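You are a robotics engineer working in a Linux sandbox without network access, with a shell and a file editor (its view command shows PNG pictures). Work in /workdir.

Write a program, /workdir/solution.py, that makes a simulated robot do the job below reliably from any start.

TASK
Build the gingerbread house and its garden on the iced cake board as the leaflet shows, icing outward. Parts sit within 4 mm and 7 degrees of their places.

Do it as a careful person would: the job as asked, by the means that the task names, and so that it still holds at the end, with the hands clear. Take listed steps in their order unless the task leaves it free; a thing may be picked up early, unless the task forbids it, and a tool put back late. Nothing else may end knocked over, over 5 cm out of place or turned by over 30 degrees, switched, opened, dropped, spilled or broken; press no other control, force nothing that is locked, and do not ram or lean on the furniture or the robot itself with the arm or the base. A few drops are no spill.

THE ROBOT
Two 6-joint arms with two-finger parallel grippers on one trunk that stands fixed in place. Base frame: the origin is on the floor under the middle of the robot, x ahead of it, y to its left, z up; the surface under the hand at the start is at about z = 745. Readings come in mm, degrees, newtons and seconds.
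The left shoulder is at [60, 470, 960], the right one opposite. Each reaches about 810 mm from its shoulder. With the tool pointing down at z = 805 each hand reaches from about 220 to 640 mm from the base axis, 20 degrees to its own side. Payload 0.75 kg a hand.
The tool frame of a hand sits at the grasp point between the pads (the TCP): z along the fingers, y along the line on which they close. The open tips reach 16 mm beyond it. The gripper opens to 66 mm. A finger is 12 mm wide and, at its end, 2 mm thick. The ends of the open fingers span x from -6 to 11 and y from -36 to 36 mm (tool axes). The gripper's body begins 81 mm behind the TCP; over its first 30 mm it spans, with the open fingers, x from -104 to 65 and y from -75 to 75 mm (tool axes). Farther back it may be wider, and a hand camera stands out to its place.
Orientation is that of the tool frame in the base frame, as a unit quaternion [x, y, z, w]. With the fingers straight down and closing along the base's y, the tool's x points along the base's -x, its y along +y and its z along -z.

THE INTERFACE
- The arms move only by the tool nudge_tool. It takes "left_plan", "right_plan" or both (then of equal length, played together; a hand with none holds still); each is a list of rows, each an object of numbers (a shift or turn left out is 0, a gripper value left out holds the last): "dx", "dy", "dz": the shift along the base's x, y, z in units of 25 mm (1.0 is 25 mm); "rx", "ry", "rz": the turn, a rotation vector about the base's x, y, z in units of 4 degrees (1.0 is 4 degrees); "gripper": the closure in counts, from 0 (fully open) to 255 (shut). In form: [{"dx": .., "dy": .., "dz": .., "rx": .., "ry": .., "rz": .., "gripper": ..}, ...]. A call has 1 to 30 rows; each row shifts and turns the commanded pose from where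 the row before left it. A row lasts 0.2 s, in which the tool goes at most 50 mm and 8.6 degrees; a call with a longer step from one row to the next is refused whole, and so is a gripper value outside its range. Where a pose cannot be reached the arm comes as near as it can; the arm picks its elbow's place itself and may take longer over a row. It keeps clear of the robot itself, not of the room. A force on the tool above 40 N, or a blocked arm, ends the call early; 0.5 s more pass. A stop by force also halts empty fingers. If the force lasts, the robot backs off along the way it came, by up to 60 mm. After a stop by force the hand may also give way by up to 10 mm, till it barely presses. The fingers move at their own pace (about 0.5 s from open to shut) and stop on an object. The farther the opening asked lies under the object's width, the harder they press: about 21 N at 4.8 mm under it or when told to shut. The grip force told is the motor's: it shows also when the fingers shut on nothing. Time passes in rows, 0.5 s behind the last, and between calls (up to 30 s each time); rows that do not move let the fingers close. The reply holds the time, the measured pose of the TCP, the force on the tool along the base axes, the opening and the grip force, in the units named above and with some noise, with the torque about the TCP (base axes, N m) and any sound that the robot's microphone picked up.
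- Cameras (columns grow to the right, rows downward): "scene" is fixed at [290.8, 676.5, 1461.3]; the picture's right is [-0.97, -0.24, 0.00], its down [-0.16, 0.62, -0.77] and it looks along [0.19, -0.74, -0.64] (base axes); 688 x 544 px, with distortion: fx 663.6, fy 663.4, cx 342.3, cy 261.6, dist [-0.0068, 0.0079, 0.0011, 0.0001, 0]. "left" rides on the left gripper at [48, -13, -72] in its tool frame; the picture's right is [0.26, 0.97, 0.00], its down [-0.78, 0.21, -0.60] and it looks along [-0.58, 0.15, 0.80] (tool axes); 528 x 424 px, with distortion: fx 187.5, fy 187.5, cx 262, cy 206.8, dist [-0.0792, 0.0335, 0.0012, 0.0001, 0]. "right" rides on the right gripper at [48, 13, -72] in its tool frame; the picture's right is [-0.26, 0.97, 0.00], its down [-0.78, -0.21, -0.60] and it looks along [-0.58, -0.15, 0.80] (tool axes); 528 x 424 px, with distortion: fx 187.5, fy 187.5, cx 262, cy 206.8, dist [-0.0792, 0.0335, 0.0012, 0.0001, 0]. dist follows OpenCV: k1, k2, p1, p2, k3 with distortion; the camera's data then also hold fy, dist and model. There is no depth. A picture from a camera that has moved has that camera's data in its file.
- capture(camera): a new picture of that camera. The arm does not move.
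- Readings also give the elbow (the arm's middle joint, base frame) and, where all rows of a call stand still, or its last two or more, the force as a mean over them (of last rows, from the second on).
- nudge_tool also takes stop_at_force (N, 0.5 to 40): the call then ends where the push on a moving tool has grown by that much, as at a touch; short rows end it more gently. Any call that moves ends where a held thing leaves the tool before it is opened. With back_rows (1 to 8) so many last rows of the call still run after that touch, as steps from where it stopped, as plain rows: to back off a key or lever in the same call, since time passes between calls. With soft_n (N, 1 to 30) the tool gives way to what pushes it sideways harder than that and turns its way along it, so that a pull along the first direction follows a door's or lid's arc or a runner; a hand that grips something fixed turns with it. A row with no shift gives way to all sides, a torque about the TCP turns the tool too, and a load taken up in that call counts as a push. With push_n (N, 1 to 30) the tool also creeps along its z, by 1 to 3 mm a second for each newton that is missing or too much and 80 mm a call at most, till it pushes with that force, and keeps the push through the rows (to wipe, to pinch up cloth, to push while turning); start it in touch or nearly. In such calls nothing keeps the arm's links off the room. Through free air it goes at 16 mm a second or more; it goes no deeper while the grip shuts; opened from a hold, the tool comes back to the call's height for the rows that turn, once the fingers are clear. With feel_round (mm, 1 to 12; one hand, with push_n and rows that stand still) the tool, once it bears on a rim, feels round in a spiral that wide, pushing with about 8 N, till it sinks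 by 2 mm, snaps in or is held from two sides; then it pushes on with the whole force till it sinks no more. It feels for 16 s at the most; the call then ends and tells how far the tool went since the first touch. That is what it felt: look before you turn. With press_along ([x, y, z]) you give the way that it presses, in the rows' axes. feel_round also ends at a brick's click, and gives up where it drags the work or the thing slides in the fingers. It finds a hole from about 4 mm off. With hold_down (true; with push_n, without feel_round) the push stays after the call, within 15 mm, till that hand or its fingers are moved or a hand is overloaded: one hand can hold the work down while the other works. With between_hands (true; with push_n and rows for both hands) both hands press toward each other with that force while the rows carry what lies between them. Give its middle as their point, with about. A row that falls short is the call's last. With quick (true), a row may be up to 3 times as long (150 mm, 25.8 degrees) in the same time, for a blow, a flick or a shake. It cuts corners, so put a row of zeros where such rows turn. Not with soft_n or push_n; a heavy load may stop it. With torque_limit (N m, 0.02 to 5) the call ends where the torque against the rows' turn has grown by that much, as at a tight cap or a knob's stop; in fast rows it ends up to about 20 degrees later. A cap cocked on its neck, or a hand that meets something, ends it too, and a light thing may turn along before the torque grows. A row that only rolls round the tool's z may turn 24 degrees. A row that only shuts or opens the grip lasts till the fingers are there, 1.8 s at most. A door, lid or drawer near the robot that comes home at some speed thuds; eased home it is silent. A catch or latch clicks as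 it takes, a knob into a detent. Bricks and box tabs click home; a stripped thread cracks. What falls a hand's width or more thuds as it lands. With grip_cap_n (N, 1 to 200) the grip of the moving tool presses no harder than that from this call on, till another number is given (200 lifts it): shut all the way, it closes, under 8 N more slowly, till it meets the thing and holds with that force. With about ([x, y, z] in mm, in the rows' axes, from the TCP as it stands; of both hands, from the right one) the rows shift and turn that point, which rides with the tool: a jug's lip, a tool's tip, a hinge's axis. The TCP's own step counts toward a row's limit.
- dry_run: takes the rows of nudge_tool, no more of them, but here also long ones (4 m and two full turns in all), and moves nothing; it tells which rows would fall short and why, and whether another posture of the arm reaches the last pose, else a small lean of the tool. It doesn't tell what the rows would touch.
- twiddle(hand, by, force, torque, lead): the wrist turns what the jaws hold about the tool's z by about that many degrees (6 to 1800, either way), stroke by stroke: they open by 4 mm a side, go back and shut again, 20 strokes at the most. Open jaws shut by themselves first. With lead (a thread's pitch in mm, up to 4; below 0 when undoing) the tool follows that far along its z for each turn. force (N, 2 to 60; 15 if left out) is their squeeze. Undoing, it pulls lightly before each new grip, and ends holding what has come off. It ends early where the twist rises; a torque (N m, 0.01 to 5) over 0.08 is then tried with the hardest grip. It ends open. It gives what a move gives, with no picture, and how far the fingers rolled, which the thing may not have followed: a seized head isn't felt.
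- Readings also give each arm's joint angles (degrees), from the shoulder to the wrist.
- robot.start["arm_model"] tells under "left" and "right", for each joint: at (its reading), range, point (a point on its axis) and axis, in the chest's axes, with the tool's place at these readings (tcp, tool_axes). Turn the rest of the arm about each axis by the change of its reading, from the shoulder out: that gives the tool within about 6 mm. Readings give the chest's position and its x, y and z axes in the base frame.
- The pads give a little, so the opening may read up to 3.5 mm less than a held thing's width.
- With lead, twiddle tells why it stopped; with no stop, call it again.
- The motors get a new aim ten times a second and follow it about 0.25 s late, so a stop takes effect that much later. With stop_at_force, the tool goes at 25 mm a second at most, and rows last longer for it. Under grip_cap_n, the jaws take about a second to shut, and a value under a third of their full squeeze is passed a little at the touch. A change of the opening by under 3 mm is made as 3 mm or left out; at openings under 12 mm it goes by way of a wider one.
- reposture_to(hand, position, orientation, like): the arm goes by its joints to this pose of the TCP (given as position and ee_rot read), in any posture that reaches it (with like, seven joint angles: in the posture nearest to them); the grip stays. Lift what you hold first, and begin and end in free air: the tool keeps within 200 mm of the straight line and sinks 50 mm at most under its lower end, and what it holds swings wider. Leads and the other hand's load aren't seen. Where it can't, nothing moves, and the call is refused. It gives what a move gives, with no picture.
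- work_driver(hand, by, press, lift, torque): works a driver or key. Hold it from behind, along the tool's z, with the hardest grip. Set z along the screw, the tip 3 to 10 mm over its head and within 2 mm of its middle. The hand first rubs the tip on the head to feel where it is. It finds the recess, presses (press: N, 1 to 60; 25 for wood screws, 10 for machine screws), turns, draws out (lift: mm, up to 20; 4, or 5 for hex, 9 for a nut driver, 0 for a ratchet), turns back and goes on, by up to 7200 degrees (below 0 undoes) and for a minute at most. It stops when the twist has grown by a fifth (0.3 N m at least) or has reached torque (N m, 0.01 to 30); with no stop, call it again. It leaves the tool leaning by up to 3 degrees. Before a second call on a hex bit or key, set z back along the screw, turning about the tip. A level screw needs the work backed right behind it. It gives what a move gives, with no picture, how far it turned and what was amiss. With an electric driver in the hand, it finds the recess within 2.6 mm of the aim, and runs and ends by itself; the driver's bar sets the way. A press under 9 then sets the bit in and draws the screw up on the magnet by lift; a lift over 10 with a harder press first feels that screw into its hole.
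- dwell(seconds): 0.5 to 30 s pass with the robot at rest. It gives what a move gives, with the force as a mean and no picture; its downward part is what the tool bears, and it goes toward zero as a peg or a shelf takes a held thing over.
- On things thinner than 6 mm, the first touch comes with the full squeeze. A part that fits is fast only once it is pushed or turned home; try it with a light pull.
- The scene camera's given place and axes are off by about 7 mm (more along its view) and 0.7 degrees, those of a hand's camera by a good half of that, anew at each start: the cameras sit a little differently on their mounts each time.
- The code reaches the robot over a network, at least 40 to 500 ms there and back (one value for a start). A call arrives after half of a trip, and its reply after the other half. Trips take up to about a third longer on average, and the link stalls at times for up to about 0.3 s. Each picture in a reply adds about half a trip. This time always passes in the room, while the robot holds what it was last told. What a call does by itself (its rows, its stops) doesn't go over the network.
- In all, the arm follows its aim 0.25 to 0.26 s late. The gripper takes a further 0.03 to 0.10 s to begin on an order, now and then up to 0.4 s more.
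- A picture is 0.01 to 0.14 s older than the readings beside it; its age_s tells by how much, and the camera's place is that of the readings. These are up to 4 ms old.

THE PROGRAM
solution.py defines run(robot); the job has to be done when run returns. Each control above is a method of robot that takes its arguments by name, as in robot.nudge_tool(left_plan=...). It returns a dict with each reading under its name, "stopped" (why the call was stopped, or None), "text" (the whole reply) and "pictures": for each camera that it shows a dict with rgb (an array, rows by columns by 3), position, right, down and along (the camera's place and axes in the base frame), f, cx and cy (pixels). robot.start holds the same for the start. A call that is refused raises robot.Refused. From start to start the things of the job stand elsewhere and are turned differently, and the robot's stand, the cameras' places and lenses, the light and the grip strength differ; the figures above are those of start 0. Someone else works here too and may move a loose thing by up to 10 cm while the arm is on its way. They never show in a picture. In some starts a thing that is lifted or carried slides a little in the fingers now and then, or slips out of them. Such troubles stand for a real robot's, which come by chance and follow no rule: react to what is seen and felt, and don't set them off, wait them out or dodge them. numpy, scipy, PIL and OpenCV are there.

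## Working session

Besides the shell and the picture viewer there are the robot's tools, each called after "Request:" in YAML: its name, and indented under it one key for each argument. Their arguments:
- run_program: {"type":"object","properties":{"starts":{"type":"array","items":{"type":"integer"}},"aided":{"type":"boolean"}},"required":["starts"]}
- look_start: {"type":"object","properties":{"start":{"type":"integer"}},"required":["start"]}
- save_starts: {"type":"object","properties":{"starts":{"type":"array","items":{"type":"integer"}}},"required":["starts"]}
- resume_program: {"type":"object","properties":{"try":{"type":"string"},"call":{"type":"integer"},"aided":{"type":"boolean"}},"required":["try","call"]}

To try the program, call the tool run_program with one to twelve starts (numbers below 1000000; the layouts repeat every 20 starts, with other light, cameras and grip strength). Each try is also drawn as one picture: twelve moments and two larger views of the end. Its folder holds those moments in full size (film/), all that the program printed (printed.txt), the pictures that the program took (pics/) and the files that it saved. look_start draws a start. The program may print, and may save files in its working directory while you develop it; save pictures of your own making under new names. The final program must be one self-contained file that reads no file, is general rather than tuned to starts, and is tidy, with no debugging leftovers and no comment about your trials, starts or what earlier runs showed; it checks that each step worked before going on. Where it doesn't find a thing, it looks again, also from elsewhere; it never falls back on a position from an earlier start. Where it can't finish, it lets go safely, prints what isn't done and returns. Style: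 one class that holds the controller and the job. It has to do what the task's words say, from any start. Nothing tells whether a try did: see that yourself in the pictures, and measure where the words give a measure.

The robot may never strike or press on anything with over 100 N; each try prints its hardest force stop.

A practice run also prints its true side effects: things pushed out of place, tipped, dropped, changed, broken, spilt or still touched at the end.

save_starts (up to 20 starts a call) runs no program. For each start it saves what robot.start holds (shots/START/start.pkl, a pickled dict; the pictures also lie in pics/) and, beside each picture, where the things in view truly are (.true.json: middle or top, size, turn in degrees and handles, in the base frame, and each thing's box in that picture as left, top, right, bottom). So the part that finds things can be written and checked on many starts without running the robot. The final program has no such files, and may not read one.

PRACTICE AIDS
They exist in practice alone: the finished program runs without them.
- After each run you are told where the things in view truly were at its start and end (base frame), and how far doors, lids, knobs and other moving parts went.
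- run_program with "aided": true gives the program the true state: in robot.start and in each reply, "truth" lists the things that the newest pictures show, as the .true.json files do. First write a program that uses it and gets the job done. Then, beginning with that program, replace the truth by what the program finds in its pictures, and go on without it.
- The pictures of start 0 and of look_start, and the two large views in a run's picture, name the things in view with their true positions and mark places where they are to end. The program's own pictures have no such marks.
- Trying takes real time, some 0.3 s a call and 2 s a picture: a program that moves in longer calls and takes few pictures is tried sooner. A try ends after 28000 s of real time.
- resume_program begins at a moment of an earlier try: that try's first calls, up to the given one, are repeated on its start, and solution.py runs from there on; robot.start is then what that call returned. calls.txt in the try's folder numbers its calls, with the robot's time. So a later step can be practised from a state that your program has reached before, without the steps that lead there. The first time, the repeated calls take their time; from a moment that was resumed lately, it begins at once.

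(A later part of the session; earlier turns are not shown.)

```bash
cd /workdir && cat src/h_job.py
```

```text
    # ---- handling

    def holder(self, part):
        return next((arm for arm in self.arms.values() if arm.held is part), None)

    def company(self, part, reach):
        """The part and the things near it."""
        middle = apply(world(part), part.form.middle)
        return [part] + [body for body in self.bodies if body.known and body is not part and body.form is not LEAFLET
                         and not self.holder(body) and box_distance(body.form.box, apply(inv(world(body)), middle)) < reach]

    def confirm(self, arm, part):
        """Looks at a part and its neighbours; one that is not seen where it was is missing."""
        if self.look(arm, self.company(part, 40))[0] is False and not self.holder(part):
            part.known = False
            raise Setback(f"the {part.name} is not where it was")

    def leave(self, arm):
        """Takes the hand out of a tight spot by the way that it came."""
        exit_, arm.exit = arm.exit, None
        if exit_ is not None:
            self.glide(arm, exit_, free=not arm.held)
            self.rest(arm)

    def let_go(self, arm):
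        arm.held = None
        self.set_gap(arm, arm.grasp.width + PLAY)
        arm.exit = backed(world(arm.tool), arm.grasp.depth + 16)
        self.leave(arm)

    def grips(self, arm):
        return max(arm.grasp.width - 5, 1.5) < arm.gap < arm.grasp.width + 3

    def reach_for(self, arm, part, option, grip, press=0.0):
        """Brings the open fingers round a part, by sight, and shuts them on it."""
        def tool(back):
            return backed(world(part) @ option.G, back)

        pinch, standoff = [apply(option.G, PINCH)], option.depth + 14
        if doubt(self.belief, part, arm.tool, pinch) > 3:
            self.watch(arm, self.company(part, 40), part, arm.tool, pinch, good=1.5)
            self.confirm(arm, part)
        self.travel(arm, angles_for(arm, tool(standoff + 6)), option.width + PLAY, self.holder(part) is None)
        self.confirm(arm, part)
        arm.grasp, arm.exit, W = option, tool(standoff + 6), gauge(tool(0), [PINCH])
        self.settle(arm, tool(standoff), W, 1.8)
        self.glide(arm, tool(0))
        self.settle(arm, tool(0), W, 1.1)
        if press:
            self.inch(arm, shifted(tool(0), -Z * press), W, free=False)
        self.set_gap(arm, 0, grip)
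        if not self.grips(arm):
            self.let_go(arm)
            raise Setback(f"the fingers missed the {part.name}")

    def take_over(self, arm, part):
        """Notes that a part now rides with the arm, centred and squared up by its fingers."""
        H = inv(world(arm.tool)) @ world(part)
        by_faces = part.form.slabs and abs(H[1, 1]) > 0.7
        if by_faces:
            H = pose(PINCH) @ pose(R=rot(np.cross(H[:3, 1], Y) * np.sign(H[1, 1]))) @ pose(-PINCH) @ H
        middle = apply(H, part.kind.centre if part.form is LOLLIPOP else apply(inv(H), PINCH) * (X + Z if by_faces else Z))
        set_frame(self.belief, part, shifted(H, -Y * middle[1]), six(1.0, 1.5), arm.tool)
        arm.held = part

    def check_hold(self, arm, bodies=()):
        """Sees how the part lies in the fingers now."""
        part = arm.held
        if not self.grips(arm):
            raise Setback(f"the {part.name} has slipped out")
        loosen(self.belief, part, six(0.6, 0.8))
        view = self.picture(arm)
        if self.examine(view, [part, *bodies])[0] is False:
            loosen(self.belief, part, six(3, 5))
            self.examine(view, [part])

    def pick(self, part, option):
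        arm = self.arms[option.hand]
        self.reach_for(arm, part, option, part.kind.grip)
        self.take_over(arm, part)
        arm.exit = shifted(world(arm.tool), option.way * option.rise)
        self.leave(arm)
        self.check_hold(arm)

    def hand_over(self, part, option):
        giver, taker = self.holder(part), self.arms[option.hand]
        self.travel(giver, angles_for(giver, option.meeting @ inv(part.T)))
        self.check_hold(giver)
        self.reach_for(taker, part, option, part.kind.grip)
        self.take_over(taker, part)
        taker.exit = None
        self.let_go(giver)
        self.check_hold(taker)

    def set_down(self, part, option):
        """Lays a sweet down for the time being."""
        arm = self.holder(part)
        self.travel(arm, angles_for(arm, shifted(option.T, Z * 34) @ inv(part.T)))
        self.check_hold(arm, self.company(part, 120)[1:])
        arm.exit = world(arm.tool)
        self.glide(arm, shifted(option.T, Z * 4) @ inv(part.T))
        self.inch(arm, shifted(option.T, -Z) @ inv(part.T), free=False)
        hang(self.belief, part, None)
        loosen(self.belief, part, six(2, 4))
        self.let_go(arm)

    def misplacement(self, part, place):
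        """How far a part's keys lie from a place on the board, and by what angle it is turned from it."""
        D = inv(world(self.board) @ place) @ world(part)
        D = min((inv(turn) @ D for turn in symmetries(part.kind)), key=lambda T: -np.trace(T))
        angle = np.linalg.norm(rotvec(D[:3, :3])) if part.form.slabs else np.arccos(min(D[2, 2], 1))
        return np.linalg.norm(apply(D, part.kind.keys) - part.kind.keys, axis=1).max(), angle

    def put(self, part, option):
        """Lowers a part into its place under the eyes of both hand cameras, and lets it go there."""
        arm, kind = self.holder(part), part.kind
        spotter, seat = self.other(arm), option.seat
        way = seat[:3, :3] @ kind.way

        def tool(height, aside=0):
            return world(self.board) @ shifted(seat, way * height + aside) @ inv(part.T)

        def height():
            return np.mean((apply(inv(world(self.board)) @ world(part), kind.keys) - apply(seat, kind.keys)) @ way)

        def sight():
            self.rest(arm)
            found = [self.examine(view, [part] + base) for view in [self.picture(arm), self.picture(spotter)]]
            if not any(verdicts[1] for verdicts in found):
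                self.board.known = False
                raise Setback("the board is not where it was")

        def lower(to, aside, W, push):
            """Goes down in steps till the part is at that height or holds the tool back by push."""
            aim, end = height(), to - push * (to <= 0)
            while aim > end and height() - aim < push - 1:
                aim = max(min(aim, height()) - (5 if aim - height() > -2 and aim < start - 3 else 3.5), end)
                self.inch(arm, tool(aim, aside), W, free=False)
            return height() < to + 2.5

        self.travel(arm, angles_for(arm, tool(kind.clear + 22)))
        base = [self.board] + [body for body in self.company(part, kind.clear + 90)[1:] if body.parent is self.board]
        self.check_hold(arm, base)
        arm.exit = tool(kind.clear + 22)
        self.glide(arm, tool(kind.clear + 9))
        self.rest(arm)
        way_in = [s for rise in (0, kind.clear) for s in hand_solids(arm.hand, tool(rise), 30)]
        self.watch(spotter, [part] + base, part, self.board, kind.keys, way_in)
        gates = sorted({kind.clear, kind.engage}, reverse=True)
        for attempt in range(6):
            aside = np.cross(way, self.rng.normal(0, 0.8 * (attempt > 1), 3))
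            for gate, to in zip(gates, [kind.engage + 5] * (len(gates) - 1) + [kind.drop]):
                sight()
                W = gauge(world(arm.tool), apply(part.T, kind.keys), world(self.board)[:3, :3] @ way)
                self.settle(arm, tool(gate + 3, aside), W, 0.85)
                start = height()
                if not lower(to, aside, W, 7):
                    break
            else:
                loosen(self.belief, part, six(0.8, 1.0))
                sight()
                if self.misplacement(part, shifted(seat, way * kind.drop))[0] < 2.8:
                    break
            self.glide(arm, shifted(world(arm.tool), world(self.board)[:3, :3] @ way * max(gate + 6 - height(), 3)), 6, free=False)
            gates = [each for each in gates if each <= gate]
            loosen(self.belief, part, six(1.0, 1.5))
            loosen(self.belief, self.board, six([1, 1, 0], [0, 0, 0.5]))
        else:
            raise Setback(f"the {part.name} does not go in")
        hang(self.belief, part, self.board)
        part.T = shifted(part.T, -way * kind.drop)
        self.let_go(arm)
        loosen(self.belief, part, six(1.2, 1.5))
        loosen(self.belief, self.board, six([0.6, 0.6, 0], [0, 0, 0.3]))
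        sight()
        shift, turn = self.misplacement(part, seat)
        if shift > 3.2 or turn > 5.5 * DEG:
            raise Setback(f"the {part.name} does not sit in its place")
        part.place = option.place

    def pull_board(self, goal):
        """Slides the empty board to a pose, holding it by a pair of its beads."""
        for _ in range(4):
            start, things, grasps = world(self.board), crowd(self.solids([self.board]) + BOUNDS), bead_grasps(self.rng)
            shift, turn = apart(start, goal)
            if shift < 15 and turn < 5 * DEG:
                return
            end = between(start, goal, min(1, 125 / shift))
            skew = np.abs(np.cross(grasps.lever @ start[:3, :3].T, unit(end[:3, 3] - start[:3, 3]))[:, 2])
            offers = [make_offer(arm, HANDLE, grasps, start[None], Z, 0) for arm in self.arms.values()]
            for offer in offers:
                offer.cost = offer.cost + strain(offer.arm, end @ grasps.G) + skew / 30
            options = [o for offer in offers for o in free_options(offer, things, 6)
                       if slack(hand_solids(o.hand, end @ o.G, 30), things) > 0]
            if not options:
                return
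            option = min(options, key=lambda o: o.cost)
            arm = self.arms[option.hand]
            self.reach_for(arm, self.board, option, 200, press=2.5)
            grasp = inv(world(self.board)) @ world(arm.tool)
            self.glide(arm, shifted(end @ grasp, -Z * 1.5), free=False)
            moved = world(arm.tool) @ inv(grasp)
            self.board.T = flat(*moved[:2, 3], yaw_of(moved), start[2, 3])
            loosen(self.belief, self.board, six([5, 5, 0], [0, 0, 3]))
            self.let_go(arm)
            self.glide(arm, backed(world(arm.tool), 25), 15)
            self.confirm(arm, self.board)

    # ---- planning

    def give_offers(self, kind, grasps, T, arms=None):
        """Each arm's offer to bring a part to its seat at pose T."""
        way = T[:3, :3] @ kind.way
        seats = shifted(T, way * kind.drop) @ symmetries(kind)
        return [make_offer(arm, kind, grasps, seats, way, kind.clear + 22) for arm in arms or self.arms.values()]

    def take_offers(self, part, grasps):
        kind, T = part.kind, world(part)
        way, rise = (T[:3, :3] @ kind.way, kind.clear + 22) if part.parent is self.board else (Z, 34)
        return [make_offer(arm, kind, grasps, T[None], way, rise) for arm in self.arms.values()]

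    def held_grasp(self, arm):
        return Record(hand=arm.hand, G=inv(arm.held.T), width=arm.grasp.width, depth=arm.grasp.depth, cost=0)

    def stopover(self, part, gives, things, keep_off=()):
        """Options that lay a sweet down where it can be taken up with one of the grasps that give it, if any are named."""
        kind, arm, turns = part.kind, self.holder(part), symmetries(part.kind)
        grasps = gathered(kind, [self.held_grasp(arm)]) if arm else sample_grasps(kind, self.rng, 1200)
        onward = [(self.arms[hand], gathered(kind, [o for o in gives if o.hand == hand])) for hand in {o.hand for o in gives}]
        spots = []
        for T in resting_poses(kind, world(self.board), self.front, things, self.rng, keep_off):
            offers = [make_offer(taker, kind, later, T @ turns, Z, 34) for taker, later in onward]
            spots.append((min([offer.cost.min() for offer in offers] or [abs(T[1, 3] + 200) / 200]), T, offers))
        takes, best = [] if arm else self.take_offers(part, grasps), None
        for cost, T, offers in sorted(spots, key=lambda spot: spot[0])[:60]:
            limit = best[-1].cost if best else np.inf
            if cost > limit - 1.5:
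                break
            cost = min([o.cost for offer in offers for o in free_options(offer, things, 3)] or [np.inf if offers else cost])
            if cost < limit:
                lays = [make_offer(giver, kind, grasps, T @ turns, Z, 34) for giver in ([arm] if arm else self.arms.values())]
                plan = cheapest([[None, o] for o in free_options(lays[0], things, 3)] if arm else
                                [direct_options(take, lay, things, limit - cost) for take, lay in zip(takes, lays)])
                if plan:
                    plan[-1].cost += cost
                    best = cheapest([best, plan])
        if best:
            best[-1].place, best[-1].cost = None, best[-1].cost + STOPOVER_COST
        return best

    def plan(self, part, place):
        """Options that bring a part to a place on the board, or nearer to it: one to take it, and one for each grasp after that."""
        kind, board, arm = part.kind, world(self.board), self.holder(part)
        things, grasps = crowd(self.solids([part]) + BOUNDS), sample_grasps(kind, self.rng)
        gives = self.give_offers(kind, grasps, board @ place)
        if arm:
            takes = [self.held_grasp(arm)]
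            plan = cheapest([None, o] for o in free_options(self.give_offers(kind, gathered(kind, takes), board @ place, [arm])[0], things))
        else:
            takes = self.take_offers(part, grasps)
            plan = cheapest(direct_options(take, give, things) for take, give in zip(takes, gives))
        if not plan or plan[-1].cost > 5.5:
            gives = [o for offer in gives for o in free_options(offer, things)]
            if kind.form.slabs or kind.form is STICK:
                takes = takes if arm else [o for offer in takes for o in free_options(offer, things)]
                plan = cheapest([plan, relay_options(self.arms, kind, takes, gives, things, self.rng)])
            elif gives and (not plan or part.stopovers < 2):
                plan = cheapest([plan, self.stopover(part, gives, things)])
        if not plan:
            raise Setback(f"no grasp brings the {part.name} to its place")
        if not hasattr(plan[-1], "place"):
            T = inv(board) @ plan[-1].T
            plan[-1].place, plan[-1].seat = place, shifted(T, -T[:3, :3] @ kind.way * kind.drop)
        return plan

    def carry_out(self, part, plan):
        if not self.holder(part):
            self.pick(part, plan[0])
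        for option in plan[1:]:
            if option.hand != self.holder(part).hand:
                self.hand_over(part, option)
        if plan[-1].place is None:
            part.stopovers += 1
            self.set_down(part, plan[-1])
        else:
            self.put(part, plan[-1])

    def access(self, board, name, place):
        """What the cheapest grasp costs that gives a part into a place last of its step, with the board at that pose."""
        built = [solid(BOARD, board)] + [s for s in self.solids() if s.form is LEAFLET]
        for step, places in STEPS[:[step for step, _ in STEPS].index(name) + 1]:
            built += [solid(KINDS[step].form, board @ other) for other in places if other is not place]
        offers = self.give_offers(KINDS[name], sample_grasps(KINDS[name], self.rng, 1000), board @ place)
        return min([o.cost for offer in offers for o in free_options(offer, crowd(built), 4, 60)] or [np.inf])

    def working_pose(self):
        """The pose nearest to the board's own, toward the robot, in which all places are within easy reach."""
        start = world(self.board)
        fixed = crowd([s for s in self.solids([self.board]) if s.body.name.endswith(("rack", "board", "leaflet"))], -np.inf)
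        tasks = [(name, place) for name, places in STEPS[4:] for place in places]
        best, least = start, np.inf
        for pull in np.r_[0, np.arange(40, start[0, 3] - self.front - 55, 30)]:
            ways = [shifted(start, (-pull, pull * slant, 0)) for slant in (0, 0.1, -0.1, 0.2, -0.2, 0.35, -0.35)]
            room = [min(slack([solid(BOARD, between(start, T, share))], fixed, 14) for share in (0.3, 0.65, 1)) for T in ways]
            if pull and max(room) < 3:
                break
            board, worst = ways[int(np.argmax(room))], 0
            for task in list(tasks):
                cost = self.access(board, *task)
                if cost > worst:
                    worst, tasks = cost, [task] + [other for other in tasks if other is not task]
                if worst >= least:
                    break
            if worst < least - 0.3 or not np.isfinite(least):
                best, least = board, worst
            if least < EASY:
                break
        return best

    # ---- the job

    def parts(self, name):
        return [body for body in self.bodies if body.name == name]

    def fetch_board(self):
        """Brings the board within reach, having laid aside the sweets that are in its way."""
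        start, goal = world(self.board), self.working_pose()
        lane = [solid(BOARD, between(start, goal, share)) for share in (0.35, 0.7, 1)]
        for part in self.bodies:
            if part.known and part.kind and part.parent is None and goal is not start \
                    and slack([solid(part.form, world(part), margin=12)], crowd(lane, -np.inf)) < 0:
                others = self.solids([part]) + BOUNDS
                plan = self.stopover(part, [], crowd(others), lane)
                if plan:
                    self.carry_out(part, plan)
        self.pull_board(goal)

    def recover(self):
        """Frees the hands after a setback and finds what is missing."""
        for arm in self.arms.values():
            if arm.held and not self.grips(arm):
                hang(self.belief, arm.held, None)
                arm.held.known, arm.held = False, None
            if arm.exit is not None and not arm.held:
                self.set_gap(arm, arm.grasp.width + PLAY)
            self.leave(arm)
        self.find_missing()

    def next_task(self):
        """The part and the place that are due, or None."""
        for name, places in STEPS:
            parts = self.parts(name)
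            free = [place for place in places if not any(part.place is place for part in parts)]
            if free:
                if len(free) > 1 and name not in self.orders:
                    self.orders[name] = max(free, key=lambda place: self.access(world(self.board), name, place))
                part = min((part for part in parts if part.place is None),
                           key=lambda part: (not self.holder(part), part.parent is not self.board, not part.known))
                return part, self.orders[name] if len(free) > 1 else free[0]
        return None
```

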